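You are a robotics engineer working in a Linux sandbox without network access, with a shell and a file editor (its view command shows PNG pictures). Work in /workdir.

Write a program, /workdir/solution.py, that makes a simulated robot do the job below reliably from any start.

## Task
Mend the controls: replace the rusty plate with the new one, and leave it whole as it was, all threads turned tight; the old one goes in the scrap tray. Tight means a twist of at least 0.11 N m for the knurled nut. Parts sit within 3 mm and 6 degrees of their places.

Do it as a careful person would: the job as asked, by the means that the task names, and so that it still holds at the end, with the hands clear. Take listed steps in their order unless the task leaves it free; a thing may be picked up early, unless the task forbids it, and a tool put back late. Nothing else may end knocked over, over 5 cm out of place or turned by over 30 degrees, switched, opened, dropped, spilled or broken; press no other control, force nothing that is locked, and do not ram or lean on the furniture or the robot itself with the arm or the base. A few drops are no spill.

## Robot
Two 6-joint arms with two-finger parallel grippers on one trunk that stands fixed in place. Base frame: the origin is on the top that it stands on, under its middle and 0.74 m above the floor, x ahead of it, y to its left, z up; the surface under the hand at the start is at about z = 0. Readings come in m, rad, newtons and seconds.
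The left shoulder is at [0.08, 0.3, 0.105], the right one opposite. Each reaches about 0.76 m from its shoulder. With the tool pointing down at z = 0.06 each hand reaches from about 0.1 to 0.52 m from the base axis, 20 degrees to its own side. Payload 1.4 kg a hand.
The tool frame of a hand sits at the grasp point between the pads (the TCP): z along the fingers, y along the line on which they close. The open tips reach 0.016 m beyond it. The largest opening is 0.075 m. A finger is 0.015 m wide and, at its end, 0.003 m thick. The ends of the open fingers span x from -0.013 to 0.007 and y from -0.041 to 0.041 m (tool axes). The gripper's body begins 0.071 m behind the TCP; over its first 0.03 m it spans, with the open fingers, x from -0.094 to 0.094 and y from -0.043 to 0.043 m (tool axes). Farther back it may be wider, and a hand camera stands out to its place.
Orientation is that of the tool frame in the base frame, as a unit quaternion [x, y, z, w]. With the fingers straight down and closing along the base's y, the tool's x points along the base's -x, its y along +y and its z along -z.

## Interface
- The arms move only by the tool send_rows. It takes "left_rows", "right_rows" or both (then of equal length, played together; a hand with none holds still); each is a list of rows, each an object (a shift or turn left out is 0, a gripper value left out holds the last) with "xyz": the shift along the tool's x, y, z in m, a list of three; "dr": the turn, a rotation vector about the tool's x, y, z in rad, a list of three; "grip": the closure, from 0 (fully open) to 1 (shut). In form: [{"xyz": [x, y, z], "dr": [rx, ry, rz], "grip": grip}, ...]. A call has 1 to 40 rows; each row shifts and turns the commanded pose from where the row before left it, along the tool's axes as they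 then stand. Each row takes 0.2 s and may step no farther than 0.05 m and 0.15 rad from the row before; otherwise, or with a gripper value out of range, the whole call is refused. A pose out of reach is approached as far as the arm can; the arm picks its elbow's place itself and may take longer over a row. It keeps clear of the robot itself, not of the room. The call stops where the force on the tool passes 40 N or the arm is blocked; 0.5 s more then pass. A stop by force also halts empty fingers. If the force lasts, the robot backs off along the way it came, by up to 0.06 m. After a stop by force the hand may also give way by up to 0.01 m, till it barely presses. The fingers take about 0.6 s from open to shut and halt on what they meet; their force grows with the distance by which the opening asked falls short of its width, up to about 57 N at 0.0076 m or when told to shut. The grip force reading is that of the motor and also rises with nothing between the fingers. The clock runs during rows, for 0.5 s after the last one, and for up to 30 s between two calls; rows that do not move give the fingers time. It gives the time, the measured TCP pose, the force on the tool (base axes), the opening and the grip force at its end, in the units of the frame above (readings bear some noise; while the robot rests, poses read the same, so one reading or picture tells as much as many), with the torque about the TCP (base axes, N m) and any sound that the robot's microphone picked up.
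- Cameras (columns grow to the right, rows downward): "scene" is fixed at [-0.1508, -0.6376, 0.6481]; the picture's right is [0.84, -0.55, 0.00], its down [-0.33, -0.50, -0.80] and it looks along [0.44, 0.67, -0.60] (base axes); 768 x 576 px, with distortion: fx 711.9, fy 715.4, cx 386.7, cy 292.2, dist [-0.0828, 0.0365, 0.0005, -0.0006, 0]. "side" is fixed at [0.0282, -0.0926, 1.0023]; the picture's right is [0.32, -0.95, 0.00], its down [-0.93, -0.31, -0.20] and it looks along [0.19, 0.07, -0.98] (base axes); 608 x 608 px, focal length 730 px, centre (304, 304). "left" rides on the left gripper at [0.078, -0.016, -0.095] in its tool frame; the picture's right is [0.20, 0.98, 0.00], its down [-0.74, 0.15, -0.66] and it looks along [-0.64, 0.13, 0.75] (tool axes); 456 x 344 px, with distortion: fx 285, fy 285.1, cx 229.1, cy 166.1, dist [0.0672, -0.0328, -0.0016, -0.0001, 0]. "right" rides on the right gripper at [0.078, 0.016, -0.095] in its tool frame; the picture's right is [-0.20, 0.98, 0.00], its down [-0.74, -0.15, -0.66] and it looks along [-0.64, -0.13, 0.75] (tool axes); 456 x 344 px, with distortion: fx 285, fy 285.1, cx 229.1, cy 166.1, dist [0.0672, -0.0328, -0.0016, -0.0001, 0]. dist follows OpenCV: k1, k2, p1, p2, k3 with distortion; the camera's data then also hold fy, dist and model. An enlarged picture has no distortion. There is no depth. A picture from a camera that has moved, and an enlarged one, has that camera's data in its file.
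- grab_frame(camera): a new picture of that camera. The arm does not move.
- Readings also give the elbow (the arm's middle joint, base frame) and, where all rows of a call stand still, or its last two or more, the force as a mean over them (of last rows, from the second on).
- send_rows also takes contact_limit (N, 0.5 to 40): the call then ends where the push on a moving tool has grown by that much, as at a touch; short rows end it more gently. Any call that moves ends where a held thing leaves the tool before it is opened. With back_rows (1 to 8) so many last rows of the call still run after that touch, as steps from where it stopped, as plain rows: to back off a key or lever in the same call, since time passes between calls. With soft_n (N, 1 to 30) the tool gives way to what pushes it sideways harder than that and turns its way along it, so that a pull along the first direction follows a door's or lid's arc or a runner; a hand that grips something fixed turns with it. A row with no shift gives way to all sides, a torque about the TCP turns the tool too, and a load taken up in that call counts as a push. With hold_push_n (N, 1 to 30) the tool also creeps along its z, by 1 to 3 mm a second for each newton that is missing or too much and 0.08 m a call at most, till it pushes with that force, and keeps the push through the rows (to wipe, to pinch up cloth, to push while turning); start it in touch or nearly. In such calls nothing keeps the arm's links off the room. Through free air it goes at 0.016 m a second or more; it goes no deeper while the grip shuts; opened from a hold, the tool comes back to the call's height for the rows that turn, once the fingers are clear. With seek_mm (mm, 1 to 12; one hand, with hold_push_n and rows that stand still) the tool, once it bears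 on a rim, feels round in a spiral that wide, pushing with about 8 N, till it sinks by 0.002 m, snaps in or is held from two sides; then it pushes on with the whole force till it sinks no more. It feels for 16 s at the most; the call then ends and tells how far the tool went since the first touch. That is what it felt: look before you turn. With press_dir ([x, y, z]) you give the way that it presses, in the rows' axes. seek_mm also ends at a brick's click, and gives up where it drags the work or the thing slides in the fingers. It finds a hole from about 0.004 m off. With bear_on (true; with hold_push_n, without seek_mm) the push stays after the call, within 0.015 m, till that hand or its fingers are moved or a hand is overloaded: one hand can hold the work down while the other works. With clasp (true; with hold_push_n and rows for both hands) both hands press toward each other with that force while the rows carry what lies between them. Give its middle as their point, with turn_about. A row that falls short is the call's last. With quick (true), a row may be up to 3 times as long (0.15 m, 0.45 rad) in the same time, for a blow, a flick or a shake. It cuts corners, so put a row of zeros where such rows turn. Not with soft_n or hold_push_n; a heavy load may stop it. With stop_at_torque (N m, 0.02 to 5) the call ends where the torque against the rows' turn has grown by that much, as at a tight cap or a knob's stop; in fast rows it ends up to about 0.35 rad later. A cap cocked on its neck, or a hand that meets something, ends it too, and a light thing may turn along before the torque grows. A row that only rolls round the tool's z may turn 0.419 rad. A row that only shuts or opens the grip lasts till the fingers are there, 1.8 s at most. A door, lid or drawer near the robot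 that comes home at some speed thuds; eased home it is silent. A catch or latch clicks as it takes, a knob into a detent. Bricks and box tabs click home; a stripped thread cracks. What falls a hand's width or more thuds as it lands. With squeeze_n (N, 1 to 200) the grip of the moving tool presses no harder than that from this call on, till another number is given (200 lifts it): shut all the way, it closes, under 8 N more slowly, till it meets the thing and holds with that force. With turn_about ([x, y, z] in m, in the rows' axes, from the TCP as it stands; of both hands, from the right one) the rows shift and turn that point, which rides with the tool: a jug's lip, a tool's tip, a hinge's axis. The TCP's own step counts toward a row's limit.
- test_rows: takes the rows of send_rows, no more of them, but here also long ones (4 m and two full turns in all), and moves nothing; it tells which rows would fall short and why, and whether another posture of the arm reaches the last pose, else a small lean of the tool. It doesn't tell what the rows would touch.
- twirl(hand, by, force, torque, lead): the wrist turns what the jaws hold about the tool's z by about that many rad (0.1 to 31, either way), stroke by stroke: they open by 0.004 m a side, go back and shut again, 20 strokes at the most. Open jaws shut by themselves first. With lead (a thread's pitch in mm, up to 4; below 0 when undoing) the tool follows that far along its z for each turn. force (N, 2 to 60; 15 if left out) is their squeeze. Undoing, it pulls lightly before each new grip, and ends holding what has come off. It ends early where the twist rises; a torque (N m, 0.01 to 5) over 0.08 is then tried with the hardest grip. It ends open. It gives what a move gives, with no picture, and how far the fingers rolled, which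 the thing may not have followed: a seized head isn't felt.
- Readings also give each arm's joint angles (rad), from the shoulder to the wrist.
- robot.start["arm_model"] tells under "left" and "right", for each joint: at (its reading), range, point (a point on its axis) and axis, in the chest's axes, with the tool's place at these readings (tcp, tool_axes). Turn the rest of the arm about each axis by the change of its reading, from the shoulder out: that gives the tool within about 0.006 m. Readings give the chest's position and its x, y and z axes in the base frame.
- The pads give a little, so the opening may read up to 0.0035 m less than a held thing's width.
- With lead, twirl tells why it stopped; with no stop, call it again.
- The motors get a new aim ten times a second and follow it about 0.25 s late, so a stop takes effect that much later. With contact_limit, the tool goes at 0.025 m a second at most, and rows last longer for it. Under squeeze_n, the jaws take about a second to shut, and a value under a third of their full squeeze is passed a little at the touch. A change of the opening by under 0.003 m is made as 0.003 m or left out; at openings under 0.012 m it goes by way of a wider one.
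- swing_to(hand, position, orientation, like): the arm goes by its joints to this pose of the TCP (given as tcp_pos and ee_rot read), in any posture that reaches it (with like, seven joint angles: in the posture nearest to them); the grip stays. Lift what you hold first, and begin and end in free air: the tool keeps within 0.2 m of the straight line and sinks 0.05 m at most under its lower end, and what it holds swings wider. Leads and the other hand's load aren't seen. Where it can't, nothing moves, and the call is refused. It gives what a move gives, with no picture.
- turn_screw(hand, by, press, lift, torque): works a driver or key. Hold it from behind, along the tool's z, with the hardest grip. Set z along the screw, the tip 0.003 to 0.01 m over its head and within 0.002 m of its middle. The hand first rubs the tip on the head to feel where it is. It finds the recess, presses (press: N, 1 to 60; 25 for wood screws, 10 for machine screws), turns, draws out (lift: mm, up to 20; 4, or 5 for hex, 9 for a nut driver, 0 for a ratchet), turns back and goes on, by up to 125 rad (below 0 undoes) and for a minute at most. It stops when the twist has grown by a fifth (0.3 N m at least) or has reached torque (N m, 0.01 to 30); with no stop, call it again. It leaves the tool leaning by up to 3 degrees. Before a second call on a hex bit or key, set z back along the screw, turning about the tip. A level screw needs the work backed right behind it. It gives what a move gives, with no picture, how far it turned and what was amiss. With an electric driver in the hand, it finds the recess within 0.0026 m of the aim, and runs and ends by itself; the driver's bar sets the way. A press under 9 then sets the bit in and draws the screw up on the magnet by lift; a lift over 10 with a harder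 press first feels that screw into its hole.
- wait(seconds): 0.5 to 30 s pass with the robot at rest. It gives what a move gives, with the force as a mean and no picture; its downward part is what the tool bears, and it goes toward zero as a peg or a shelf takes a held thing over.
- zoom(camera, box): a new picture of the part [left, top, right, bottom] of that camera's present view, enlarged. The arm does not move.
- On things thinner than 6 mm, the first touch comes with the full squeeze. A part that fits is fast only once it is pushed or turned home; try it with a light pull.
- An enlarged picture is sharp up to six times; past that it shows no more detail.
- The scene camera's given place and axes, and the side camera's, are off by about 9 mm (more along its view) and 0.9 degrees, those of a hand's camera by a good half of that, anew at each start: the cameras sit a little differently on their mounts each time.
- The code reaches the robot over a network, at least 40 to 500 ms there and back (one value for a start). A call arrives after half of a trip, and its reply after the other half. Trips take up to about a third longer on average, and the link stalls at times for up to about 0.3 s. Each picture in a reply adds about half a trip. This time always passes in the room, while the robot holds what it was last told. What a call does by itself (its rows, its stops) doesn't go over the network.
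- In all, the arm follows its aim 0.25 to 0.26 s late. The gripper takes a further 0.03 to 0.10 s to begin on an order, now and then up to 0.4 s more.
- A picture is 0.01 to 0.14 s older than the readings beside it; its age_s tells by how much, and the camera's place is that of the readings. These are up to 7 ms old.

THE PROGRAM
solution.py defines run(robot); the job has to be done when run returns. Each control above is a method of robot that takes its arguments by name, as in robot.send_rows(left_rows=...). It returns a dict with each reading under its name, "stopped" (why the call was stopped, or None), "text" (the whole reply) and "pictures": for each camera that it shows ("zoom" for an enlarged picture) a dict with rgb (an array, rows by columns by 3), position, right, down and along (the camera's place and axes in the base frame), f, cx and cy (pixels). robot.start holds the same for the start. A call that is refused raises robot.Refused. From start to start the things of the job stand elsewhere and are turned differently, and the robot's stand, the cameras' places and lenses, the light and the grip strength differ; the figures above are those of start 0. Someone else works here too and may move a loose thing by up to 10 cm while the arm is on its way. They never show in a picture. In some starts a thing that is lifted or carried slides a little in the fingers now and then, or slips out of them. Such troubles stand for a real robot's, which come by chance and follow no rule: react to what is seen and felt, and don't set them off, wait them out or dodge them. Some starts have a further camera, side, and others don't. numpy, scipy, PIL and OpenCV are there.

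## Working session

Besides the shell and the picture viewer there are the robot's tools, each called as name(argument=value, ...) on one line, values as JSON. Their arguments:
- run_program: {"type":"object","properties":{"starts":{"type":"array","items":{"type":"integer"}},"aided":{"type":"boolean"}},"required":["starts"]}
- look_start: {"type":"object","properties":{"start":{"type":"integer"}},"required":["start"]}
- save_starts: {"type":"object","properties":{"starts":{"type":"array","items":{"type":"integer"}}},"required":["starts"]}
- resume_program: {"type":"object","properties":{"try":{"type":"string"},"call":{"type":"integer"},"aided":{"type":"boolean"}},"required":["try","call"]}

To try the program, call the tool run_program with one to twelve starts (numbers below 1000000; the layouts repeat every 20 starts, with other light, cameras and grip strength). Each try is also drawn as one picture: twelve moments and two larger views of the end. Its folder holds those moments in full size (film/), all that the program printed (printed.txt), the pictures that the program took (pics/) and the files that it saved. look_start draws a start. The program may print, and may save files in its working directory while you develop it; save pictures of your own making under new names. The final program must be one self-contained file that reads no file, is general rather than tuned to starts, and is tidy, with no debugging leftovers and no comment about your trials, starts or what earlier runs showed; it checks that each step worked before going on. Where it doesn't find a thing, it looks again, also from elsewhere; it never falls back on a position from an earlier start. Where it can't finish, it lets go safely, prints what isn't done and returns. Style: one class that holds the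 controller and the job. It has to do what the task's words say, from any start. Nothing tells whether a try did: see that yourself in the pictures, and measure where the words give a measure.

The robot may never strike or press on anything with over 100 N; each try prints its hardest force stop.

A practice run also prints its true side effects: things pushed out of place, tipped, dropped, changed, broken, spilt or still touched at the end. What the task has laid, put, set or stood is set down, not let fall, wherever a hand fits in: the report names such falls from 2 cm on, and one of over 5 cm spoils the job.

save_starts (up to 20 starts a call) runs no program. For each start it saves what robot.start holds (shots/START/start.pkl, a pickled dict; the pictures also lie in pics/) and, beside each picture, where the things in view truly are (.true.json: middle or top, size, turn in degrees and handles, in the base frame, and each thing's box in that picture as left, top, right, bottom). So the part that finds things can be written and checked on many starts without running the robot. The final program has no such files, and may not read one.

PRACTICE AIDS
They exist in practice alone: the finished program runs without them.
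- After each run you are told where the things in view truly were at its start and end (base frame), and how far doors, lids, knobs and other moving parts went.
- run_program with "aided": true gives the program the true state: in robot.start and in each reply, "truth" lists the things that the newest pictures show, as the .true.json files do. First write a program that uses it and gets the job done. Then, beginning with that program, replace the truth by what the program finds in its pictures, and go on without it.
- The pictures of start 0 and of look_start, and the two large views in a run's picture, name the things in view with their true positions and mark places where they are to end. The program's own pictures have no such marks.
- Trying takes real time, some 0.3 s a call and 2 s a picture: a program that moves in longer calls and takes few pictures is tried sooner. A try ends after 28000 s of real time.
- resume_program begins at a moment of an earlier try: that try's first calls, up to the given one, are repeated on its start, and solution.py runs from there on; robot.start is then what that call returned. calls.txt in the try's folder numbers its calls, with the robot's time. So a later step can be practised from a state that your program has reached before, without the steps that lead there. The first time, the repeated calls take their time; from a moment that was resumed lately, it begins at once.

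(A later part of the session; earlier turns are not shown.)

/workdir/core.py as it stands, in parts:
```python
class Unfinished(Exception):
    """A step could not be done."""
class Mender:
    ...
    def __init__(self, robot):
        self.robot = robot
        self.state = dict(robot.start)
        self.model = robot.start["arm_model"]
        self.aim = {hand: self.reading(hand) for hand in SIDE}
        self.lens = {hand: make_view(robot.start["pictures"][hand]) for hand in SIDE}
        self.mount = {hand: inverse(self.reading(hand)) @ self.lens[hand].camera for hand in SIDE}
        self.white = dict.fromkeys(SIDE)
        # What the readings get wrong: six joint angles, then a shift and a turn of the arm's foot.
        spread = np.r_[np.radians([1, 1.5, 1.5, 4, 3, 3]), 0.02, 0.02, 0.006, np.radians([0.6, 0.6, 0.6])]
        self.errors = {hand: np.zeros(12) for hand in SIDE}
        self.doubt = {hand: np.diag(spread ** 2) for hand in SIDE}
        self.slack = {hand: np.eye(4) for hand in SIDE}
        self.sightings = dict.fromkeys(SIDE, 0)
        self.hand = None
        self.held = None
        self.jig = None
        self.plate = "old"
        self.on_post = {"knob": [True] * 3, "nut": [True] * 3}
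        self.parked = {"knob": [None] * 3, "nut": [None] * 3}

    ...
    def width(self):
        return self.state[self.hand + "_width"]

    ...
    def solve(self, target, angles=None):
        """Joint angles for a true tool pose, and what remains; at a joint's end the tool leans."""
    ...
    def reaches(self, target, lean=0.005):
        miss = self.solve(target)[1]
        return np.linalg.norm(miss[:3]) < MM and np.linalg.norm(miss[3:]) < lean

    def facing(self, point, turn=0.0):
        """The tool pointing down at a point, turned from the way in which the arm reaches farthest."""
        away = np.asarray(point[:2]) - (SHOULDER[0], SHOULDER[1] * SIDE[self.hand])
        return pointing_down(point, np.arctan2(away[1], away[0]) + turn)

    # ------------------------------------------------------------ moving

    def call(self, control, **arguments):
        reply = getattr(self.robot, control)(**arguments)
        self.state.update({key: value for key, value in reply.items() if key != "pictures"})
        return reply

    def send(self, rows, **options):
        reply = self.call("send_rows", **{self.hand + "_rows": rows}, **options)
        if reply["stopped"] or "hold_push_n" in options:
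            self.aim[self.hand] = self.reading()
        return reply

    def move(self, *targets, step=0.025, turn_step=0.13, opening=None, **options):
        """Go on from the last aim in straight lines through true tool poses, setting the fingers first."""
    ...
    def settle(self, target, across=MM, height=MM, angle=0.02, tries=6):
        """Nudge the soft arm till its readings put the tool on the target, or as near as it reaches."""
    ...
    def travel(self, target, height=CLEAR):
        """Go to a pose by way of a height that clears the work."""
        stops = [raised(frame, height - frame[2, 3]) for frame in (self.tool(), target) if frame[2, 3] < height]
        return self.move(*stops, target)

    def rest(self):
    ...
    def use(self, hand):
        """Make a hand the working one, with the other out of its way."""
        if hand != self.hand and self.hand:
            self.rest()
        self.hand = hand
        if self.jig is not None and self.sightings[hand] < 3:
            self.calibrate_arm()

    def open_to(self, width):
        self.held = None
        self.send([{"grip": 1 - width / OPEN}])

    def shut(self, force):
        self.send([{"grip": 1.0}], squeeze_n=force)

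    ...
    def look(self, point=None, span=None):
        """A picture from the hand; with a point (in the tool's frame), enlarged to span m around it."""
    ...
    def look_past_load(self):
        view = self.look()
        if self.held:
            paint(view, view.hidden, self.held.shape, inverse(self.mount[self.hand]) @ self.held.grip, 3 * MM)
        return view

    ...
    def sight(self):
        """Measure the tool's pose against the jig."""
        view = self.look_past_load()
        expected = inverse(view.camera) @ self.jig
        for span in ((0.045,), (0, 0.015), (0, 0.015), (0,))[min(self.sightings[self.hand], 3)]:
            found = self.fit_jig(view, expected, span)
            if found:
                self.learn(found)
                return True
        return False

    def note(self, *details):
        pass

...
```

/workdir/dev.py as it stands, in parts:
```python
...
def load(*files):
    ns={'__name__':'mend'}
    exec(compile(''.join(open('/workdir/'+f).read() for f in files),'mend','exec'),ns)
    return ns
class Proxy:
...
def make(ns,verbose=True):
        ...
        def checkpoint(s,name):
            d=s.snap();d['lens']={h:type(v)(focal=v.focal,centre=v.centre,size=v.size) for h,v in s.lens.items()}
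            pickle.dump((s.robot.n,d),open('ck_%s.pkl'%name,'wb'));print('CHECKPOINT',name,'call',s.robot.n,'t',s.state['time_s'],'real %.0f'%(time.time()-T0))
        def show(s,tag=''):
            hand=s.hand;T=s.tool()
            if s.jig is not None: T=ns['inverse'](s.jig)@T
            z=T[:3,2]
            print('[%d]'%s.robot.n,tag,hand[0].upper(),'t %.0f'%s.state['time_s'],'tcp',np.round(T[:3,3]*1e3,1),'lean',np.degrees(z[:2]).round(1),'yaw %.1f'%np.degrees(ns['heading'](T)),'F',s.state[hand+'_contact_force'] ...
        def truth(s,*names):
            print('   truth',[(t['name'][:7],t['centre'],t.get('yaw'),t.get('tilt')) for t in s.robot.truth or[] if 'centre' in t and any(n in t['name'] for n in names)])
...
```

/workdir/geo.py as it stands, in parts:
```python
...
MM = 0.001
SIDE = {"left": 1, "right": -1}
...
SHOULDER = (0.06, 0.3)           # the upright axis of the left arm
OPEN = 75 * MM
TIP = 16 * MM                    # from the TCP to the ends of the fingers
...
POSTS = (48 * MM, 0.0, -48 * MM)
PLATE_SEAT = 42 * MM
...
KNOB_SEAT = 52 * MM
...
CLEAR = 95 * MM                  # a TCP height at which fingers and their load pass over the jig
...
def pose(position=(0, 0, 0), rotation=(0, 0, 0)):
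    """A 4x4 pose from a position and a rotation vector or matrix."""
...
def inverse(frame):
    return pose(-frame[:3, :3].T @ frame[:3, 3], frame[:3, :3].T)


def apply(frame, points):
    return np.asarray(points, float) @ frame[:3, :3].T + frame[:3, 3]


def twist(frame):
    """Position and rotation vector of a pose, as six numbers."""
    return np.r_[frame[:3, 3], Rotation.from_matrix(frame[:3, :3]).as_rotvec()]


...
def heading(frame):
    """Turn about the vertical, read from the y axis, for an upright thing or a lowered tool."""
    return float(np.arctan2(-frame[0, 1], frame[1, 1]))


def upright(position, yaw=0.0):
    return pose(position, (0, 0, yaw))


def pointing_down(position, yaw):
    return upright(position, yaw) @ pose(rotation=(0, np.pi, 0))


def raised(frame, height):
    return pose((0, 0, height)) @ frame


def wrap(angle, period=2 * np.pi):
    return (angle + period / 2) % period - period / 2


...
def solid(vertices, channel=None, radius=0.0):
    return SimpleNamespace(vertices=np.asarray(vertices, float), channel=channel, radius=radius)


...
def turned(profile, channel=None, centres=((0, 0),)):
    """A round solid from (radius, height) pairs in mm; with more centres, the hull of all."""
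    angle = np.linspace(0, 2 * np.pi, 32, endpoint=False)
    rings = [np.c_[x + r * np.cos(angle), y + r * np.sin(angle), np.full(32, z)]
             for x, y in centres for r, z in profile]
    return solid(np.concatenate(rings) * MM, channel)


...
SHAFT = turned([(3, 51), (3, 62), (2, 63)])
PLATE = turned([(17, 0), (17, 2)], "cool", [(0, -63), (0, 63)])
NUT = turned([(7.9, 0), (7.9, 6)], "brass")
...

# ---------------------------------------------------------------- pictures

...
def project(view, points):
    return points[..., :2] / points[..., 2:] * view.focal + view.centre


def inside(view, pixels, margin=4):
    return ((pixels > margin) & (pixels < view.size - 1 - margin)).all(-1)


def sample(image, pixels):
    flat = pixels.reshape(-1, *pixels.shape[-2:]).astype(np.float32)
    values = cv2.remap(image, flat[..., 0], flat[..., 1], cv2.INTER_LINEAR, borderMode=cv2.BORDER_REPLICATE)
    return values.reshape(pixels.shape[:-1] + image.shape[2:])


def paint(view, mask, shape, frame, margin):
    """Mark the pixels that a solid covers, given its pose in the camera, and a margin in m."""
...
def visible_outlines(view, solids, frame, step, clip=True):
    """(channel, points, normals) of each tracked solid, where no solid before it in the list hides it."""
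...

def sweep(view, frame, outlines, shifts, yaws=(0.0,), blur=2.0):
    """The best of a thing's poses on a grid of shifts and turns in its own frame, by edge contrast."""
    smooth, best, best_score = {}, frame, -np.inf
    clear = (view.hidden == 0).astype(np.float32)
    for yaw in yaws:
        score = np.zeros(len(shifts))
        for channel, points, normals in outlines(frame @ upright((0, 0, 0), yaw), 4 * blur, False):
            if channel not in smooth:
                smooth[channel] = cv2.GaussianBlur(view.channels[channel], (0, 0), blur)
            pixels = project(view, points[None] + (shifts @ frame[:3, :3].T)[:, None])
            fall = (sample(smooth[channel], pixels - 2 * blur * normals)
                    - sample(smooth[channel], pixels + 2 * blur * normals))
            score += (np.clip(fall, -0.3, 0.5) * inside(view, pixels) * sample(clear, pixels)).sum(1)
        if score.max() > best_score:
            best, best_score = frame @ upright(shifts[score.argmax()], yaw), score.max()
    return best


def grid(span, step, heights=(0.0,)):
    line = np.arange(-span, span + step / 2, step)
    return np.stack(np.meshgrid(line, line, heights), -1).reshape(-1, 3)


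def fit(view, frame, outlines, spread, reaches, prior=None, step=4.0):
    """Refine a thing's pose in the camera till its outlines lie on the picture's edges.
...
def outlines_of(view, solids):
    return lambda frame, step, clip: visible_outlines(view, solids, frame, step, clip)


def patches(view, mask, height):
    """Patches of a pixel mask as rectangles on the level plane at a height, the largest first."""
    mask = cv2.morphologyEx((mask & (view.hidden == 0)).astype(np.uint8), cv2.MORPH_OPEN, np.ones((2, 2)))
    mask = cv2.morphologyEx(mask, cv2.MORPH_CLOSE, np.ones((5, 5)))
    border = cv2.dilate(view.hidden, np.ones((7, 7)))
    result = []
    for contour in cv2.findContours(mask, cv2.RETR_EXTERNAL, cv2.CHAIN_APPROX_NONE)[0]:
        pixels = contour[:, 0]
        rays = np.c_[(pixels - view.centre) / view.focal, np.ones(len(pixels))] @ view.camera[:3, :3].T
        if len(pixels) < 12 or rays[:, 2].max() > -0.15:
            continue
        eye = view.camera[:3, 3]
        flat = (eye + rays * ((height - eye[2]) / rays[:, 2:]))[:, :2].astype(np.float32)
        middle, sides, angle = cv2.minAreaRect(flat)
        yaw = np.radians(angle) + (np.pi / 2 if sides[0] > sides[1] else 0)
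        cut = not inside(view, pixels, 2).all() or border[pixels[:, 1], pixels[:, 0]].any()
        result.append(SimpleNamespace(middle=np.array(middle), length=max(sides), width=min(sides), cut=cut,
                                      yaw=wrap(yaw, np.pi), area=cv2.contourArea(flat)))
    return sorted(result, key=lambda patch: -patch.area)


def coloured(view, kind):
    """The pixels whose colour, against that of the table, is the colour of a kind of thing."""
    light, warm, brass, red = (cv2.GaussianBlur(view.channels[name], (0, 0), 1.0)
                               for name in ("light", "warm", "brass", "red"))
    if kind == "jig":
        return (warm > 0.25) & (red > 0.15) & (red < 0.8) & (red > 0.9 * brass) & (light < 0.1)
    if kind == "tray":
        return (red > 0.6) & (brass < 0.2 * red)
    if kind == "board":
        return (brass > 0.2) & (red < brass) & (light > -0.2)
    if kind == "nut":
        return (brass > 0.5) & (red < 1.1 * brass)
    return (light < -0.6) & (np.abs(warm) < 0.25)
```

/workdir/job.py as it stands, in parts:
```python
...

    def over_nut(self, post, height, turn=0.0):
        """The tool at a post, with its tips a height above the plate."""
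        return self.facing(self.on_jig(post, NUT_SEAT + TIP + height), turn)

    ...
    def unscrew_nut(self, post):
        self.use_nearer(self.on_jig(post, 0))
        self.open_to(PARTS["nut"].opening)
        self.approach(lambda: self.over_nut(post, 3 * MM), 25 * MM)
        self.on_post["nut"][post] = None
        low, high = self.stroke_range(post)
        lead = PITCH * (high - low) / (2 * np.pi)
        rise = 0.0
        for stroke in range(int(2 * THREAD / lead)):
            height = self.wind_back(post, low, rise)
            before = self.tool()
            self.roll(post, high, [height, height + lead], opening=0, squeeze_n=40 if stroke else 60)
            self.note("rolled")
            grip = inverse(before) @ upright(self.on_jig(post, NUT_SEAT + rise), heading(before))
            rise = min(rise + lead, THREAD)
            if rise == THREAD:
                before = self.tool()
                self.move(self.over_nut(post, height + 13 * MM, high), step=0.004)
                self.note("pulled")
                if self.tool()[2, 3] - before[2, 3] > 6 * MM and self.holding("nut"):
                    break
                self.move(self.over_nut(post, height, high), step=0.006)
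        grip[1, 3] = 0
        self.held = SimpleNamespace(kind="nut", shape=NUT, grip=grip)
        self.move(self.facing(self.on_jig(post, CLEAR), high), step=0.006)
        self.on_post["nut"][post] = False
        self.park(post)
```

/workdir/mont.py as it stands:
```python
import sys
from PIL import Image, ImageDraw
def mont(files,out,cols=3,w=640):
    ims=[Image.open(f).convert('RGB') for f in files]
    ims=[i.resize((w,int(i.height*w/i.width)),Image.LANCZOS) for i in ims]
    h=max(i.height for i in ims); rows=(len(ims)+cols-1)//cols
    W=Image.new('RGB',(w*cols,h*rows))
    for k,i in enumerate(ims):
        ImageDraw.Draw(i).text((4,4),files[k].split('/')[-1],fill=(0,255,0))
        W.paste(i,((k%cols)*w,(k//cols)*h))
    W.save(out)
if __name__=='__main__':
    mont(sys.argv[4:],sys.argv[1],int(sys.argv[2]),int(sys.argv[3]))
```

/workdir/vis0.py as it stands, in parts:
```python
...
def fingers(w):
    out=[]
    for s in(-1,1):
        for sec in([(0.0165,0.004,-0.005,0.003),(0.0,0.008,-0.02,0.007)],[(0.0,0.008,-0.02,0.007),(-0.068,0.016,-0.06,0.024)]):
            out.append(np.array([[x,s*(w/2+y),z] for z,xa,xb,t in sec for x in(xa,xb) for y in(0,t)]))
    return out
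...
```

```bash
cd /workdir && python3 - <<'E'
s=open('geo.py').read()
i=s.index('PLATE = turned(');j=s.index('# ---------------------------------------------------------------- pictures')
s=s[:i]+'''PLATE = turned([(16.7, 0), (16.7, 2)], "cool", [(0, -63), (0, 63)])
RUSTY_PLATE = solid(PLATE.vertices, "brass")
NUT = turned([(7.9, 0), (7.9, 6)], "brass")
KNOB = turned([(9.2, 0), (9.2, 14.5), (8.5, 16.3), (6.5, 17.8), (3.5, 18.7), (0.5, 19)], "black")
TRAY = turned([(6, 0), (11, 28)], "red", [(x, y) for x in (-39, 39) for y in (-94, 94)])


def plate_holes(frame):
    """What shows through a plate's holes, given its pose in the camera: the near rims above, the far ones below."""
    eye = inverse(frame)[:2, 3]
    ring = turned([(5.3, 0)]).vertices[:, :2]
    return [solid(np.c_[ring + (0, y), 2 * MM * (ring @ (eye - (0, y)) > 0)], "warm") for y in POSTS]


def thing(shape, widths=None, opening=None, squeeze=None, tips=None):
    """A kind of loose thing: the openings (in mm) at which it is held, how far the fingers open for it,
    how hard they squeeze, and how high above its foot their tips take it."""
    result = SimpleNamespace(shape=shape, size=np.ptp(shape.vertices, axis=0), squeeze=squeeze)
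    result.round = result.size[1] < 1.5 * result.size[0]
    if widths:
        result.widths, result.opening, result.tips = np.array(widths) * MM, opening * MM, tips * MM
    return result


THINGS = {"knob": thing(KNOB, (16.8, 20.5), 38, 45, 1.5),
          "nut": thing(NUT, (13, 16.7), 30, 35, 0),
          "new plate": thing(PLATE, (30, 36), 52, 35, -5),
          "rusty plate": thing(RUSTY_PLATE, (30, 36), 52, 35, -5),
          "tray": thing(TRAY)}


'''+s[j:]
s=s.replace('''def sweep(view, frame, outlines, shifts, yaws=(0.0,), blur=2.0):
    """The best of a thing's poses on a grid of shifts and turns in its own frame, by edge contrast."""''','''def sweep(view, frame, outlines, shifts, yaws=(0.0,), blur=2.0, least=0.0):
    """The best of a thing's poses on a grid of shifts and turns in its own frame.

    Each outline point in view counts with the contrast across it, less the least that is expected.
    """''')
s=s.replace("score += (np.clip(fall, -0.3, 0.5) * inside","score += ((np.clip(fall, -0.3, 0.5) - least) * inside")
s=s.replace('''def patches(view''','''def outlines_for(view, kind):
    shape = THINGS[kind].shape
    if kind == "new plate":
        return lambda frame, step, clip: visible_outlines(view, plate_holes(frame) + [shape], frame, step, clip)
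    return outlines_of(view, [shape])


def patches(view''')
s=s.replace('''    if kind == "board":
        return (brass > 0.2) & (red < brass) & (light > -0.2)
''','''    if kind == "new plate":
        return (brass > 0.2) & (red < brass) & (light > -0.2)
''')
open('geo.py','w').write(s)

s=open('core.py').read()
s=s.replace('''        miss = self.solve(target)[1]
''','''        miss = self.solve(target, self.solve(self.facing(target[:3, 3]))[0])[1]
''')
s=s.replace('''    # ------------------------------------------------------------ moving
''','''    def turn_of(self, frame):
        return wrap(heading(frame) - heading(self.facing(frame[:3, 3])))

    # ------------------------------------------------------------ moving
''')
s=s.replace('''        stops = [raised(frame, height - frame[2, 3]) for frame in (self.tool(), target) if frame[2, 3] < height]
        return self.move(*stops, target)
''','''        start, end = (raised(frame, max(0, height - frame[2, 3])) for frame in (self.tool(), target))
        stops = [start] if self.tool()[2, 3] < height else []
        if abs(self.turn_of(end) - self.turn_of(start)) > 1.5:
            stops.append(self.facing((start[:3, 3] + end[:3, 3]) / 2, (self.turn_of(start) + self.turn_of(end)) / 2))
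        return self.move(*stops, end, *([target] if target[2, 3] < height else []))
''')
s=s.replace('''            paint(view, view.hidden, self.held.shape, inverse''','''            paint(view, view.hidden, THINGS[self.held.kind].shape, inverse''')
s=s.replace("((0.045,), (0, 0.015), (0, 0.015), (0,))[min(self.sightings[self.hand], 3)]","(0, 0.015) if self.sightings[self.hand] else (0.045,)")
s=s.replace('self.plate = "old"','self.plate = "rusty plate"')
open('core.py','w').write(s)

s=open('job.py').read()
i=s.index('    def over_nut');strokes=s[i:].replace('PARTS','THINGS').replace('kind="nut", shape=NUT, grip','kind="nut", grip')
head='''
    # ------------------------------------------------------------ finding loose things

    def match(self, view, kind, frame, span):
        """The pose of a thing in a view, sought within span m of a pose; None if it is not there."""
        outlines, start = outlines_for(view, kind), inverse(view.camera) @ frame
        if THINGS[kind].round:
            start = sweep(view, start, outlines, grid(span, 0.5 * MM))
            found = fit(view, start, outlines, [5 * MM, 5 * MM, 0.7 * MM, 0.01, 0.01, 0.001], (8, 6, 4, 3))
        else:
            start = sweep(view, start, outlines, grid(span, 3 * MM), np.radians(np.arange(-9, 10, 3)), least=0.15)
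            found = fit(view, start, outlines, [0.02, 0.02, 0.003, 0.02, 0.02, 0.1], (8, 6, 4, 3, 2, 2), step=3)
        self.note(kind, view, found, outlines)
        if found.share < (0.5 if kind == "knob" else 0.7) or found.count < 30:
            return None
        world = view.camera @ found.frame
        return upright(world[:3, 3], heading(world))

    def spot(self, kind, frame, span=0.015):
        """Look for a thing near a pose, a small one in an enlarged picture."""
        if THINGS[kind].round:
            middle = frame[:3, 3] + (0, 0, THINGS[kind].size[2] / 2)
            return self.match(self.look(apply(inverse(self.tool()), middle), 0.045 + 2 * span), kind, frame, span)
        return self.match(self.look_past_load(), kind, frame, span)

    def viewpoints(self, guess):
        """Poses from which to look for a thing: over a guess first, then all round it."""
        rings = [(0, 0)] + [(radius, angle) for radius, count in ((0.08, 4), (0.16, 6))
                            for angle in np.linspace(0, 2 * np.pi, count, endpoint=False)]
        for radius, angle in rings:
            x, y = guess[:2] + radius * np.array([np.sin(angle), np.cos(angle)])
            target = self.facing((np.clip(x, 0.2, self.jig[0, 3] + 0.1), y, 0.135)) @ pose((0.025, 0, 0))
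            if self.reaches(target, 0.3):
                yield target

    def search(self, kind, guess):
        """The pose of a thing that is thought to be near a point."""
        for target in self.viewpoints(guess):
            self.travel(target)
            view = self.look_past_load()
            for frame, span in self.candidates(view, kind)[:3]:
                if THINGS[kind].round:
                    self.travel(self.facing((*frame[:2, 3], CLEAR)))
                found = self.spot(kind, frame, span) if THINGS[kind].round else self.match(view, kind, frame, span)
                if found is not None:
                    return found
        raise Unfinished(f"the {kind} was not found")

    def candidates(self, view, kind):
        """(pose, doubt in m) of the patches of colour in a view that may be a kind of thing."""
        if kind == "tray":
            found = [patch for patch in patches(view, coloured(view, kind), 0.028) if patch.area > 1e-3]
            return [(upright((*patch.middle, 0), patch.yaw + turn), 0.08) for patch in found[:1]
                    for turn in (0, np.pi / 2)]
        if kind == "new plate":
            boards = [patch for patch in patches(view, coloured(view, kind), 0.012) if patch.area > 3e-3]
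            found = [patch for patch in patches(view, gaps_in(coloured(view, kind)), 0.02) if patch.length > 0.06]
            return [(upright((*patch.middle, 0.019), patch.yaw), 0.045) for patch in found if boards]
        return []

    # ------------------------------------------------------------ taking and setting down

    def on_jig(self, post, height):
        return apply(self.jig, (0, POSTS[post], height))

    def use_nearer(self, point):
        self.use("left" if point[1] > 0 else "right")

    def grasp(self, kind, frame):
        """The most upright tool pose in which the arm can take a thing that lies at a pose, and lift it."""
        point, tips = frame[:3, 3], THINGS[kind].tips
        if point[2] < 5 * MM:
            tips = max(tips, 0)
        if THINGS[kind].round:
            yaws = [heading(self.facing(point))]
        else:
            along = heading(self.jig) - SIDE[self.hand] * np.pi / 2
            yaws = along + wrap(heading(frame) - heading(self.jig), np.pi) + np.array([0, np.pi])
        for lean in np.arange(0, 0.4, 0.04):
            for yaw in yaws:
                excess = self.turn_of(pointing_down(point, yaw))
                excess -= np.clip(excess, -ROLL, ROLL)
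                target = pointing_down(point, yaw - excess) @ pose(rotation=(0, -lean, 0)) @ pose((0, 0, -TIP - tips))
                if abs(excess) < 0.15 and self.reaches(target) and self.reaches(raised(target, 0.03)):
                    return target
        raise Unfinished(f"the {kind} is out of reach")

    def take(self, kind, frame):
        """Shut the fingers on a thing that lies at a pose; tells whether they hold it."""
        tool = self.tool()
        self.shut(THINGS[kind].squeeze)
        yaw = heading(tool)
        if not THINGS[kind].round:
            yaw += np.pi / 2
        grip = inverse(self.tool()) @ upright(frame[:3, 3], yaw)
        grip[1, 3] = 0
        self.held = SimpleNamespace(kind=kind, grip=grip)
        return self.holding()

    def holding(self, kind=None):
        low, high = THINGS[kind or self.held.kind].widths
        return low < self.width() < high

    def carrying(self, point, yaw=None):
        """The tool pose that has the held thing upright with its foot on a point, and a long one along a yaw."""
        if yaw is None:
            return upright(point, heading(self.facing(point))) @ inverse(self.held.grip)
        both = [upright(point, yaw + turn) @ inverse(self.held.grip) for turn in (0, np.pi)]
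        return min(both, key=lambda target: abs(self.turn_of(target)))

    def approach(self, target, above):
        """Come down to a pose near the jig, given as a function, and check it in pictures."""
        self.travel(raised(target(), above))
        self.sight()
        self.settle(raised(target(), above), 2 * MM, 3 * MM)
        self.move(target(), step=0.008)
        self.sight()
        return self.settle(target())

    def fetch(self, kind, frame):
        """Pick up a thing that was last seen at a pose."""
        for _ in range(5):
            self.open_to(THINGS[kind].opening)
            self.travel(raised(self.grasp(kind, frame), 0.03))
            seen = self.spot(kind, frame)
            if seen is not None:
                self.settle(raised(self.grasp(kind, seen), 0.03), 2 * MM, 3 * MM)
                self.move(self.grasp(kind, seen), step=0.008)
                frame, seen = seen, self.spot(kind, seen, 6 * MM)
            if seen is not None:
                self.settle(self.grasp(kind, seen), 1.5 * MM, 0.8 * MM, 0.03)
                self.note("taking")
                if self.take(kind, seen):
                    self.move(raised(self.tool(), 0.025), step=0.008)
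                    if self.holding() and self.measure_grip():
                        return
                self.open_to(THINGS[kind].opening)
            frame = self.search(kind, frame[:3, 3])
        raise Unfinished(f"the {kind} could not be picked up")

    def measure_grip(self):
        """See how the held thing sits between the fingers."""
        kind, grip = self.held.kind, self.held.grip
        to_camera = inverse(self.mount[self.hand])
        if THINGS[kind].round:
            view = self.look(apply(grip, (0, 0, THINGS[kind].size[2] / 2)), 0.05)
            spread = [2 * MM, 0.3 * MM, 0.7 * MM, 0.005, 0.03, 0.001]
        else:
            view = self.look()
            spread = [0.5 * MM, 3 * MM, 2 * MM, 0.05, 0.01, 0.01]
        outlines = outlines_for(view, kind)
        found = fit(view, to_camera @ grip, outlines, spread, (10, 8, 6, 4, 3, 2), step=3)
        self.note("held", view, found, outlines)
        print("   grip", twist(inverse(grip) @ self.mount[self.hand] @ found.frame) * np.r_[[1e3] * 3, [57.3] * 3],
              (self.mount[self.hand] @ found.frame)[:3, 3] * 1e3)
        if found.share > 0.6 and found.count > 20:
            self.held.grip = self.mount[self.hand] @ found.frame
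        return True

    def free_spot(self, kind, post):
        """A bare place on the table beside the jig, as near to a post as may be."""
        row = 1 if kind == "knob" else -1
        taken = [frame[:3, 3] for frames in self.parked.values() for frame in frames if frame is not None]
        spots = [apply(self.jig, (side * x, y, 0)) for side in (row, -row) for x in (0.078, 0.118)
                 for y in sorted(np.arange(-4, 5) * 0.024, key=lambda y: abs(y - POSTS[post]))]
        for spot in spots:
            if all(np.linalg.norm(spot - other) > 0.04 for other in taken) and self.reaches(self.carrying(spot)):
                self.travel(raised(self.carrying(spot), CLEAR - self.carrying(spot)[2, 3]))
                if self.bare(self.look_past_load(), spot):
                    return spot
        raise Unfinished(f"there is no free place for a {kind}")

    def bare(self, view, spot):
        disc = grid(0.026, 0.002)
        disc = spot + disc[np.linalg.norm(disc, axis=1) < 0.026]
        pixels = project(view, apply(inverse(view.camera), disc))
        shown = inside(view, pixels) & (sample(view.hidden, pixels[None])[0] == 0)
        light, warm, red = (sample(cv2.GaussianBlur(view.channels[name], (0, 0), 1), pixels[None])[0][shown]
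                            for name in ("light", "warm", "red"))
        if shown.mean() < 0.4:
            return False
        odd = (np.abs(light - np.median(light)) > 0.4) | (np.abs(warm) > 0.2) | (np.abs(red) > 0.2)
        self.note(f"bare: shown {shown.mean():.2f} odd {odd.mean():.3f} light {np.median(light):.2f}")
        return odd.mean() < 0.02 and abs(np.median(light)) < 0.45

    def set_down(self, target, floor=0.0):
        """Lower the held thing till it or the fingertips touch a floor, let go and draw back."""
        target = raised(target, max(0, floor - apply(target, (0, 0, TIP))[2]))
        self.move(raised(target, 6 * MM), step=0.015)
        self.move(raised(target, -2 * MM), step=0.003)
        self.settle(target, 5 * MM, 1.5 * MM, 0.05, 2)
        self.note("setting down")
        self.open_to(THINGS[self.held.kind].opening)
        self.move(raised(target, 30 * MM), step=0.01)

    def park(self, post):
        """Stand the held part on the table."""
        kind = self.held.kind
        spot = self.free_spot(kind, post)
        self.set_down(self.carrying(spot))
        seen = self.spot(kind, upright(spot))
        self.parked[kind][post] = upright(spot) if seen is None else seen

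    # ------------------------------------------------------------ taking the controls apart

    def pull_knob(self, post):
        self.use_nearer(self.on_jig(post, 0))
        self.open_to(THINGS["knob"].opening)
        self.approach(lambda: self.grasp("knob", upright(self.on_jig(post, KNOB_SEAT))), 25 * MM)
        self.take("knob", upright(self.on_jig(post, KNOB_SEAT)))
        self.move(raised(self.tool(), CLEAR - self.tool()[2, 3]), step=0.005)
        self.on_post["knob"][post] = False
        self.park(post)

'''
tail='''
    def scrap_plate(self):
        self.use("right")
        self.open_to(OPEN)
        tray = self.search("tray", apply(self.jig, (0, -0.26, 0)))
        self.open_to(THINGS["rusty plate"].opening)
        self.approach(lambda: self.grasp("rusty plate", raised(self.jig, PLATE_SEAT)), 30 * MM)
        self.note("at plate")
        self.take("rusty plate", raised(self.jig, PLATE_SEAT))
        self.note("took")
        self.move(raised(self.tool(), 0.035), step=0.004)
        self.note("lifted")
        self.plate = None
        self.travel(self.carrying((*tray[:2, 3], 0.085), heading(tray)))
        tray = self.spot("tray", tray)
        self.set_down(self.carrying((*tray[:2, 3], TRAY_FLOOR), heading(tray)), TRAY_FLOOR)
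        self.travel(raised(self.tool(), 0.05))
        self.spot("rusty plate", upright((*tray[:2, 3], TRAY_FLOOR), heading(tray)))

    # ------------------------------------------------------------ putting the controls together

    def fetch_plate(self):
        self.use("left")
        self.open_to(OPEN)
        self.fetch("new plate", self.search("new plate", apply(self.jig, (0.03, 0.245, 0))))
'''
open('job.py','w').write(head+strokes+tail)
s=open('geo.py').read()
s=s.replace("OPEN = 75 * MM","ROLL = 1.95                      # how far the tool turns either way from facing away from the shoulder\nOPEN = 75 * MM")
s=s.replace("PITCH = ","TRAY_FLOOR = 4 * MM\nPITCH = ")
s=s.replace('''def coloured(view''','''def gaps_in(mask):
    """The pixels that the largest patch of a mask has within its hull, but that are not of it."""
    mask = cv2.morphologyEx(mask.astype(np.uint8), cv2.MORPH_OPEN, np.ones((2, 2)))
    joined = cv2.morphologyEx(mask, cv2.MORPH_CLOSE, np.ones((9, 9)))
    hull = np.zeros_like(mask)
    for contour in sorted(cv2.findContours(joined, cv2.RETR_EXTERNAL, cv2.CHAIN_APPROX_NONE)[0], key=cv2.contourArea)[-1:]:
        cv2.fillConvexPoly(hull, cv2.convexHull(contour), 1)
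    return (cv2.erode(hull, np.ones((3, 3))) > 0) & (mask == 0)


def coloured(view''')
open('geo.py','w').write(s)
E
cat > solution.py <<'E'
import sys; sys.path.insert(0,'/workdir')
import dev
ns=dev.load('geo.py','core.py','job.py');globals().update({k:v for k,v in ns.items() if not k.startswith('__')})
def run(robot):
    m=dev.make(ns)(robot,'016_start5/ck_looked.pkl')
    m.parked={k:[upright(p) for p in v] for k,v in m.parked.items()}
    m.scrap_plate();m.truth('rusty','tray','jig');m.checkpoint('scrap')
    m.fetch_plate();m.truth('new');m.show('fetched')
    T=lambda h:m.carrying(apply(m.jig,(0,0,h)),heading(m.jig))
    m.travel(T(0.075));m.sight();m.measure_grip();m.settle(T(0.07));m.sight();m.truth('new','jig');m.show('above')
    m.checkpoint('plate_above')
E
```

```text
(no output)
```

resume_program(try="016_start5", call=248, aided=true)

```text
start 5: the program ran to its end; ended at 567 s after 47 calls; force stops 0; side effects: cp plate is still touched; picture: runs/017_start5/film.png
truly, at the start (base frame, m): new plate middle [0.337, 0.251, 0.02], turned -108.0 degrees; knurled nut middle [0.282, 0.078, 0.047], turned -90.0 degrees; dome knob middle [0.282, 0.078, 0.062], turned -90.0 degrees; knurled nut middle [0.282, 0.03, 0.047], turned -90.0 degrees; dome knob middle [0.282, 0.03, 0.062], turned -90.0 degrees; knurled nut middle [0.282, -0.018, 0.047], turned -90.0 degrees; dome knob middle [0.282, -0.018, 0.062], turned -90.0 degrees; rusty plate middle [0.282, 0.03, 0.043], turned -90.0 degrees; scrap tray top [0.255, -0.243, 0.004], turned -75.0 degrees; control parts board middle [0.291, 0.265, 0.01], turned -108.0 degrees; scrap tray middle [0.255, -0.243, 0.014], turned -75.0 degrees; yellow patch lead middle [0.403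, -0.516, 0.003]; blue patch lead middle [0.321, -0.516, 0.003]; red patch lead middle [0.239, -0.517, 0.003]; control jig middle [0.282, 0.03, 0.032], turned -90.0 degrees; control leaflet middle [0.565, 0.017, 0.133], turned -95.0 degrees
truly, at the end (base frame, m): new plate middle [0.281, 0.03, 0.071], turned -90.0 degrees; knurled nut middle [0.203, 0.077, 0.003], turned 12.0 degrees; dome knob middle [0.362, 0.079, 0.009], turned -81.0 degrees; knurled nut middle [0.203, 0.03, 0.003], turned 11.0 degrees; dome knob middle [0.358, 0.028, 0.009], turned -81.0 degrees; knurled nut middle [0.203, -0.02, 0.003], turned 38.0 degrees; dome knob middle [0.36, -0.015, 0.009], turned -97.0 degrees; rusty plate middle [0.254, -0.226, 0.005], turned -75.0 degrees; scrap tray top [0.263, -0.241, 0.004], turned -75.0 degrees; control jig middle [0.282, 0.03, 0.032], turned -90.0 degrees; scrap tray middle [0.263, -0.241, 0.014], turned -75.0 degrees; red patch lead middle [0.239, -0.517, 0.003]; blue patch lead middle [0.321, -0.516, 0.003]; control parts board middle [0.291, 0.265, 0.01], turned -108.0 degrees; yellow patch lead middle [0.403, -0.516, 0.003]; red plug middle [0.259, -0.6, 0.006], turned 86.0 degrees
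truly, parts that move: shipping box right side turns from 90 (shut) to 0 (open) degrees: 0 at the start, 0 to 0 on the way, 0 at the end
resumed 498.9 498.8
   [251] fit tray share 0.99 n 162 sigma [0.18 0.27 0.22] at [ -36.71 -276.29   -3.56]
   [254] fit jig share 0.99 n 170 sigma [0.08 0.21 0.23] at [3.39 2.35 3.07]
[261] at plate R t 518 tcp [-1.   0.  52.7] lean [-0.2 -0.1] yaw 89.9 F [1.7, 2.2, -0.9] Tz 0.03 w 51.6 0.0
[262] took R t 519 tcp [-0.9  0.5 52.8] lean [0.1 0.1] yaw 89.7 F [1.9, 1.9, 0.7] Tz -0.02 w 33.3 31.2
[263] lifted R t 522 tcp [-1.1  1.6 88.1] lean [0.2 0.3] yaw 89.8 F [-0.4, -2.6, -2.2] Tz 0.0 w 33.3 31.0
   [265] fit tray share 0.99 n 120 sigma [ 0.57 31.62  1.  ] at [ -31.51 -259.41    0.53]
[269] setting down R t 531 tcp [ -33.8 -258.9   21.6] lean [-0.3 -0.2] yaw 104.4 F [-4.1, -0.6, 6.9] Tz -0.01 w 33.3 31.2
   [273] fit rusty plate share 0.14 n 16 sigma [ 1.05 18.15  5.  ] at [ -24.42 -271.45    4.5 ]
   truth [('rusty p', [0.254, -0.226, 0.005], -75.0, 0), ('scrap t', [0.263, -0.241, 0.014], -75.0, 0), ('control', [0.282, 0.03, 0.032], -90.0, 0)]
CHECKPOINT scrap call 273 t 535.7 real 377
   [277] fit new plate share 0.88 n 150 sigma [0.37 0.26 0.6 ] at [ 54.64 218.93  18.08]
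   [280] fit new plate share 0.86 n 171 sigma [0.07 0.25 0.45] at [ 55.91 219.51  18.27]
   [283] fit new plate share 0.86 n 215 sigma [0.07 0.15 0.28] at [ 55.76 219.91  18.66]
[285] taking L t 555 tcp [ 55.  219.7  29. ] lean [-0.2 -0.1] yaw -107.9 F [-2.4, 0.1, -0.9] Tz -0.01 w 53.4 0.1
   [288] fit held share 0.60 n 113 sigma [0.13 0.19 0.32] at [ 52.7  221.89  41.02]
   grip [ 0.06  0.26  0.2   0.2   0.01 -0.01] [0.58 0.06 9.68]
   truth [('new pla', [0.334, 0.252, 0.042], -108.0, 1)]
[288] fetched L t 558 tcp [ 52.6 221.3  50.7] lean [-0.8  0.3] yaw -107.9 F [-1.0, -0.2, -1.9] Tz 0.02 w 33.3 32.6
   [291] fit held share 0.45 n 85 sigma [0.18 0.21 0.43] at [ 1.37 -1.55 74.01]
   grip [-0.19 -0.08  0.06  0.47  0.03 -0.18] [ 0.25 -0.2   9.82]
   truth [('new pla', [0.281, 0.03, 0.071], -90.0, 1), ('control', [0.282, 0.03, 0.032], -90.0, 0)]
[295] above L t 566 tcp [-0.9 -0.1 79.7] lean [-0.1  0. ] yaw -90.0 F [2.0, -1.5, -0.2] Tz -0.01 w 33.3 32.6
CHECKPOINT plate_above call 295 t 566.4 real 404
```

```bash
cd /workdir && python3 mont.py v/a.png 4 480 runs/017_start5/ov/*.jpg
```

```text
(no output)
```

View /workdir/v/a.png

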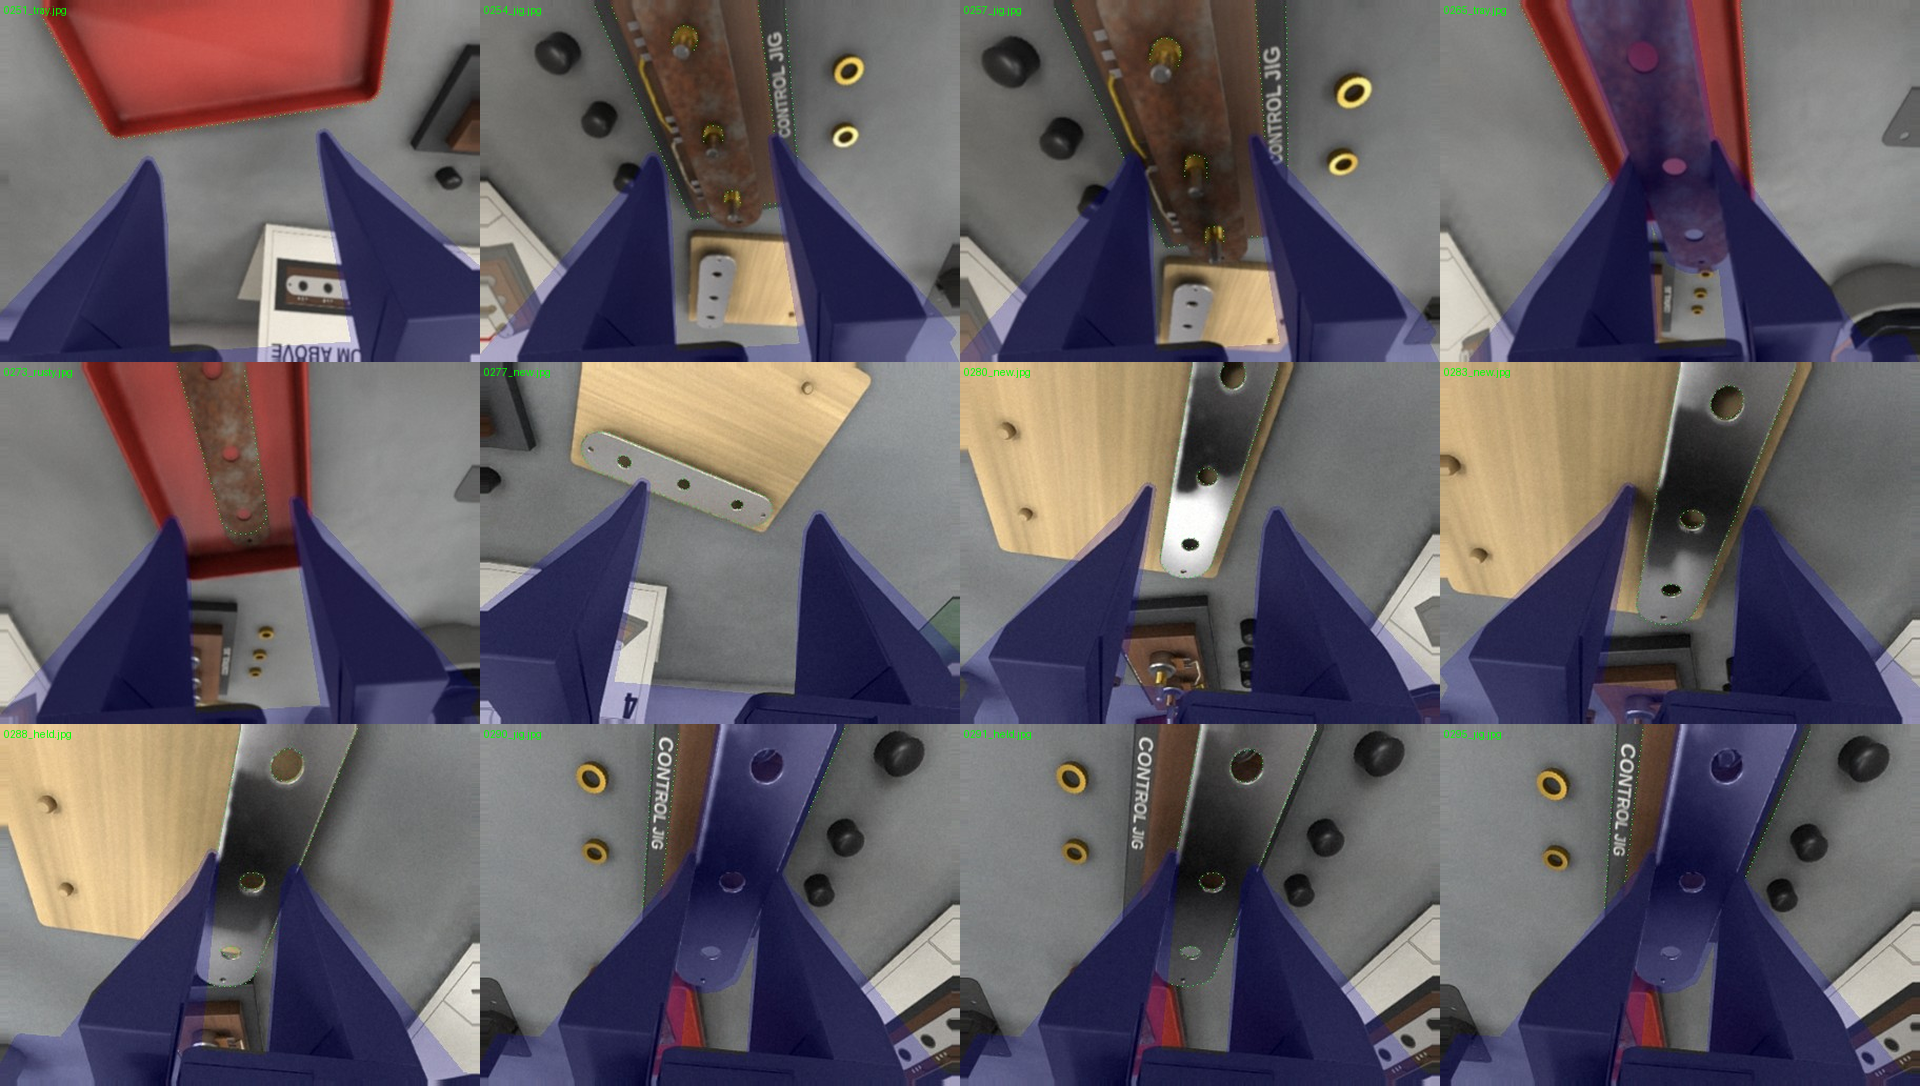

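```bash
cd /workdir && cat > solution.py <<'E'
import sys; sys.path.insert(0,'/workdir')
import dev
ns=dev.load('geo.py','core.py','job.py');globals().update({k:v for k,v in ns.items() if not k.startswith('__')})
def run(robot):
    m=dev.make(ns)(robot,'017_start5/ck_plate_above.pkl')
    for dx,dy,da in ((0,0,0),(1.2,0,0),(0,1.5,0),(0,-1.5,0),(-1,1,0.7),(0,0,-1.0)):
        print('---- offset',dx,dy,da)
        T=lambda h:m.carrying(apply(m.jig,(dx*MM,dy*MM,h*MM)),heading(m.jig)+np.radians(da))
        m.move(T(67),step=0.01);m.settle(T(67),0.6*MM,1.5*MM,0.008);m.show('above')
        m.move(T(53),step=0.004);m.show('down');m.settle(T(52.5),0.6*MM,1.0*MM,0.008,3);m.show('on bush')
        m.send([{}]*3,hold_push_n=4,seek_mm=3);m.show('sought')
        m.look();m.truth('new','jig')
        m.move(raised(m.tool(),0.02),step=0.005);m.show('lifted');m.sight();m.measure_grip()
E
```

```text
(no output)
```

resume_program(try="017_start5", call=295, aided=true)

```text
start 5: the program ran to its end; ended at 742 s after 87 calls; force stops 0; side effects: cp plate is still touched; picture: runs/018_start5/film.png
truly, at the start (base frame, m): new plate middle [0.337, 0.251, 0.02], turned -108.0 degrees; knurled nut middle [0.282, 0.078, 0.047], turned -90.0 degrees; dome knob middle [0.282, 0.078, 0.062], turned -90.0 degrees; knurled nut middle [0.282, 0.03, 0.047], turned -90.0 degrees; dome knob middle [0.282, 0.03, 0.062], turned -90.0 degrees; knurled nut middle [0.282, -0.018, 0.047], turned -90.0 degrees; dome knob middle [0.282, -0.018, 0.062], turned -90.0 degrees; rusty plate middle [0.282, 0.03, 0.043], turned -90.0 degrees; scrap tray top [0.255, -0.243, 0.004], turned -75.0 degrees; control parts board middle [0.291, 0.265, 0.01], turned -108.0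 degrees; scrap tray middle [0.255, -0.243, 0.014], turned -75.0 degrees; yellow patch lead middle [0.403, -0.516, 0.003]; blue patch lead middle [0.321, -0.516, 0.003]; red patch lead middle [0.239, -0.517, 0.003]; control jig middle [0.282, 0.03, 0.032], turned -90.0 degrees; control leaflet middle [0.565, 0.017, 0.133], turned -95.0 degrees
truly, at the end (base frame, m): new plate middle [0.282, 0.031, 0.052], turned -91.0 degrees; knurled nut middle [0.203, 0.077, 0.003], turned 12.0 degrees; dome knob middle [0.362, 0.079, 0.009], turned -81.0 degrees; knurled nut middle [0.203, 0.03, 0.003], turned 11.0 degrees; dome knob middle [0.358, 0.028, 0.009], turned -81.0 degrees; knurled nut middle [0.203, -0.02, 0.003], turned 38.0 degrees; dome knob middle [0.36, -0.015, 0.009], turned -97.0 degrees; rusty plate middle [0.254, -0.226, 0.005], turned -75.0 degrees; scrap tray top [0.263, -0.241, 0.004], turned -75.0 degrees; control jig middle [0.282, 0.03, 0.032], turned -90.0 degrees; scrap tray middle [0.263, -0.241, 0.014], turned -75.0 degrees; red patch lead middle [0.239, -0.517, 0.003]; blue patch lead middle [0.321, -0.516, 0.003]; control parts board middle [0.291, 0.265, 0.01], turned -108.0 degrees; yellow patch lead middle [0.403, -0.516, 0.003]; red plug middle [0.259, -0.6, 0.006], turned 86.0 degrees
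truly, parts that move: shipping box right side turns from 90 (shut) to 0 (open) degrees: 0 at the start, 0 to 0 on the way, 0 at the end
0.3, -1.4, 0.8] Tz 0.05 w 33.3 32.5
[346] on bush L t 655 tcp [ 0.3 -1.8 61.1] lean [-0.4  0. ] yaw -89.9 F [-0.1, -2.0, -1.9] Tz 0.07 w 33.3 33.0
   [347] send_rows says: the left tool went since the first touch: [0.0002, 0.0001, -0.0002]
[347] sought L t 673 tcp [-0.1 -2.3 60.2] lean [ 1.  -0.2] yaw -90.1 F [-0.3, 0.4, 6.4] Tz 0.02 w 33.3 32.4
   truth [('new pla', [0.282, 0.028, 0.052], -90.0, 1), ('control', [0.282, 0.03, 0.032], -90.0, 0)]
[349] lifted L t 675 tcp [-0.5 -2.  68.2] lean [0.4 0.2] yaw -89.8 F [-2.4, 3.7, -2.0] Tz 0.01 w 33.3 33.0
   [351] fit held share 0.69 n 131 sigma [0.12 0.21 0.33] at [ 0.09 -1.55 59.88]
   grip [ 0.07 -0.22  0.57  0.48 -0.02 -0.01] [0.45 0.14 8.59]
---- offset -1 1 0.7
[357] above L t 682 tcp [-0.8  0.5 76.3] lean [-0.5 -0.7] yaw -89.3 F [0.4, 1.2, 0.1] Tz 0.0 w 33.3 33.3
[358] down L t 684 tcp [ 0.8 -1.6 63.3] lean [-0.4 -0.8] yaw -89.3 F [0.3, 0.0, -0.3] Tz 0.03 w 33.3 33.0
[361] on bush L t 687 tcp [-0.8  0.7 59.4] lean [-0.4 -0.3] yaw -89.3 F [1.7, -1.6, -0.9] Tz -0.04 w 33.3 33.2
   [362] send_rows says: the left tool went since the first touch: [-0.0002, 0.0001, -0.0003]
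[362] sought L t 705 tcp [ 0.5  1.4 50.6] lean [ 1.2 -1.7] yaw -89.8 F [-0.2, -2.4, 8.7] Tz 0.13 w 33.3 32.6
   truth [('new pla', [0.282, 0.031, 0.043], -90.0, 1), ('control', [0.282, 0.03, 0.032], -90.0, 0)]
[364] lifted L t 707 tcp [-0.3  2.6 58.7] lean [ 0.5 -1.3] yaw -89.7 F [-3.1, 2.4, -2.9] Tz 0.07 w 33.3 32.9
   [366] fit held share 0.74 n 141 sigma [0.1  0.17 0.29] at [-0.22  2.14 50.24]
   grip [-0.07 -0.23  0.13  0.65  0.01 -0.25] [0.22 0.06 8.45]
---- offset 0 0 -1.0
[373] above L t 715 tcp [ 0.1  0.9 75.4] lean [-0.4 -1.1] yaw -90.6 F [-0.7, 1.2, 1.0] Tz 0.02 w 33.3 32.2
[374] down L t 717 tcp [ 1.2 -1.  63.3] lean [-0.3 -1.2] yaw -90.5 F [1.8, -2.7, 1.7] Tz 0.06 w 33.3 33.0
[377] on bush L t 720 tcp [ 0.8  0.3 59.1] lean [-0.4 -1.1] yaw -90.6 F [4.1, -4.8, -0.5] Tz 0.11 w 33.3 32.8
   [378] send_rows says: the left tool went since the first touch: [-0.0001, 0.0, -0.0002]
[378] sought L t 738 tcp [ 0.9  0.8 50.7] lean [ 0.8 -2.2] yaw -90.7 F [-1.3, 0.1, 5.7] Tz 0.27 w 33.3 32.2
   truth [('new pla', [0.282, 0.031, 0.043], -91.0, 0), ('control', [0.282, 0.03, 0.032], -90.0, 0)]
[380] lifted L t 740 tcp [ 0.4  1.6 60.1] lean [-0.1 -1.6] yaw -90.7 F [-3.6, 3.8, -2.2] Tz 0.06 w 33.3 32.6
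   [382] fit held share 0.71 n 135 sigma [0.1  0.18 0.33] at [ 0.31  1.66 51.62]
   grip [-0.13  0.12  0.23  0.15  0.01  0.08] [ 0.33 -0.07  8.22]
```

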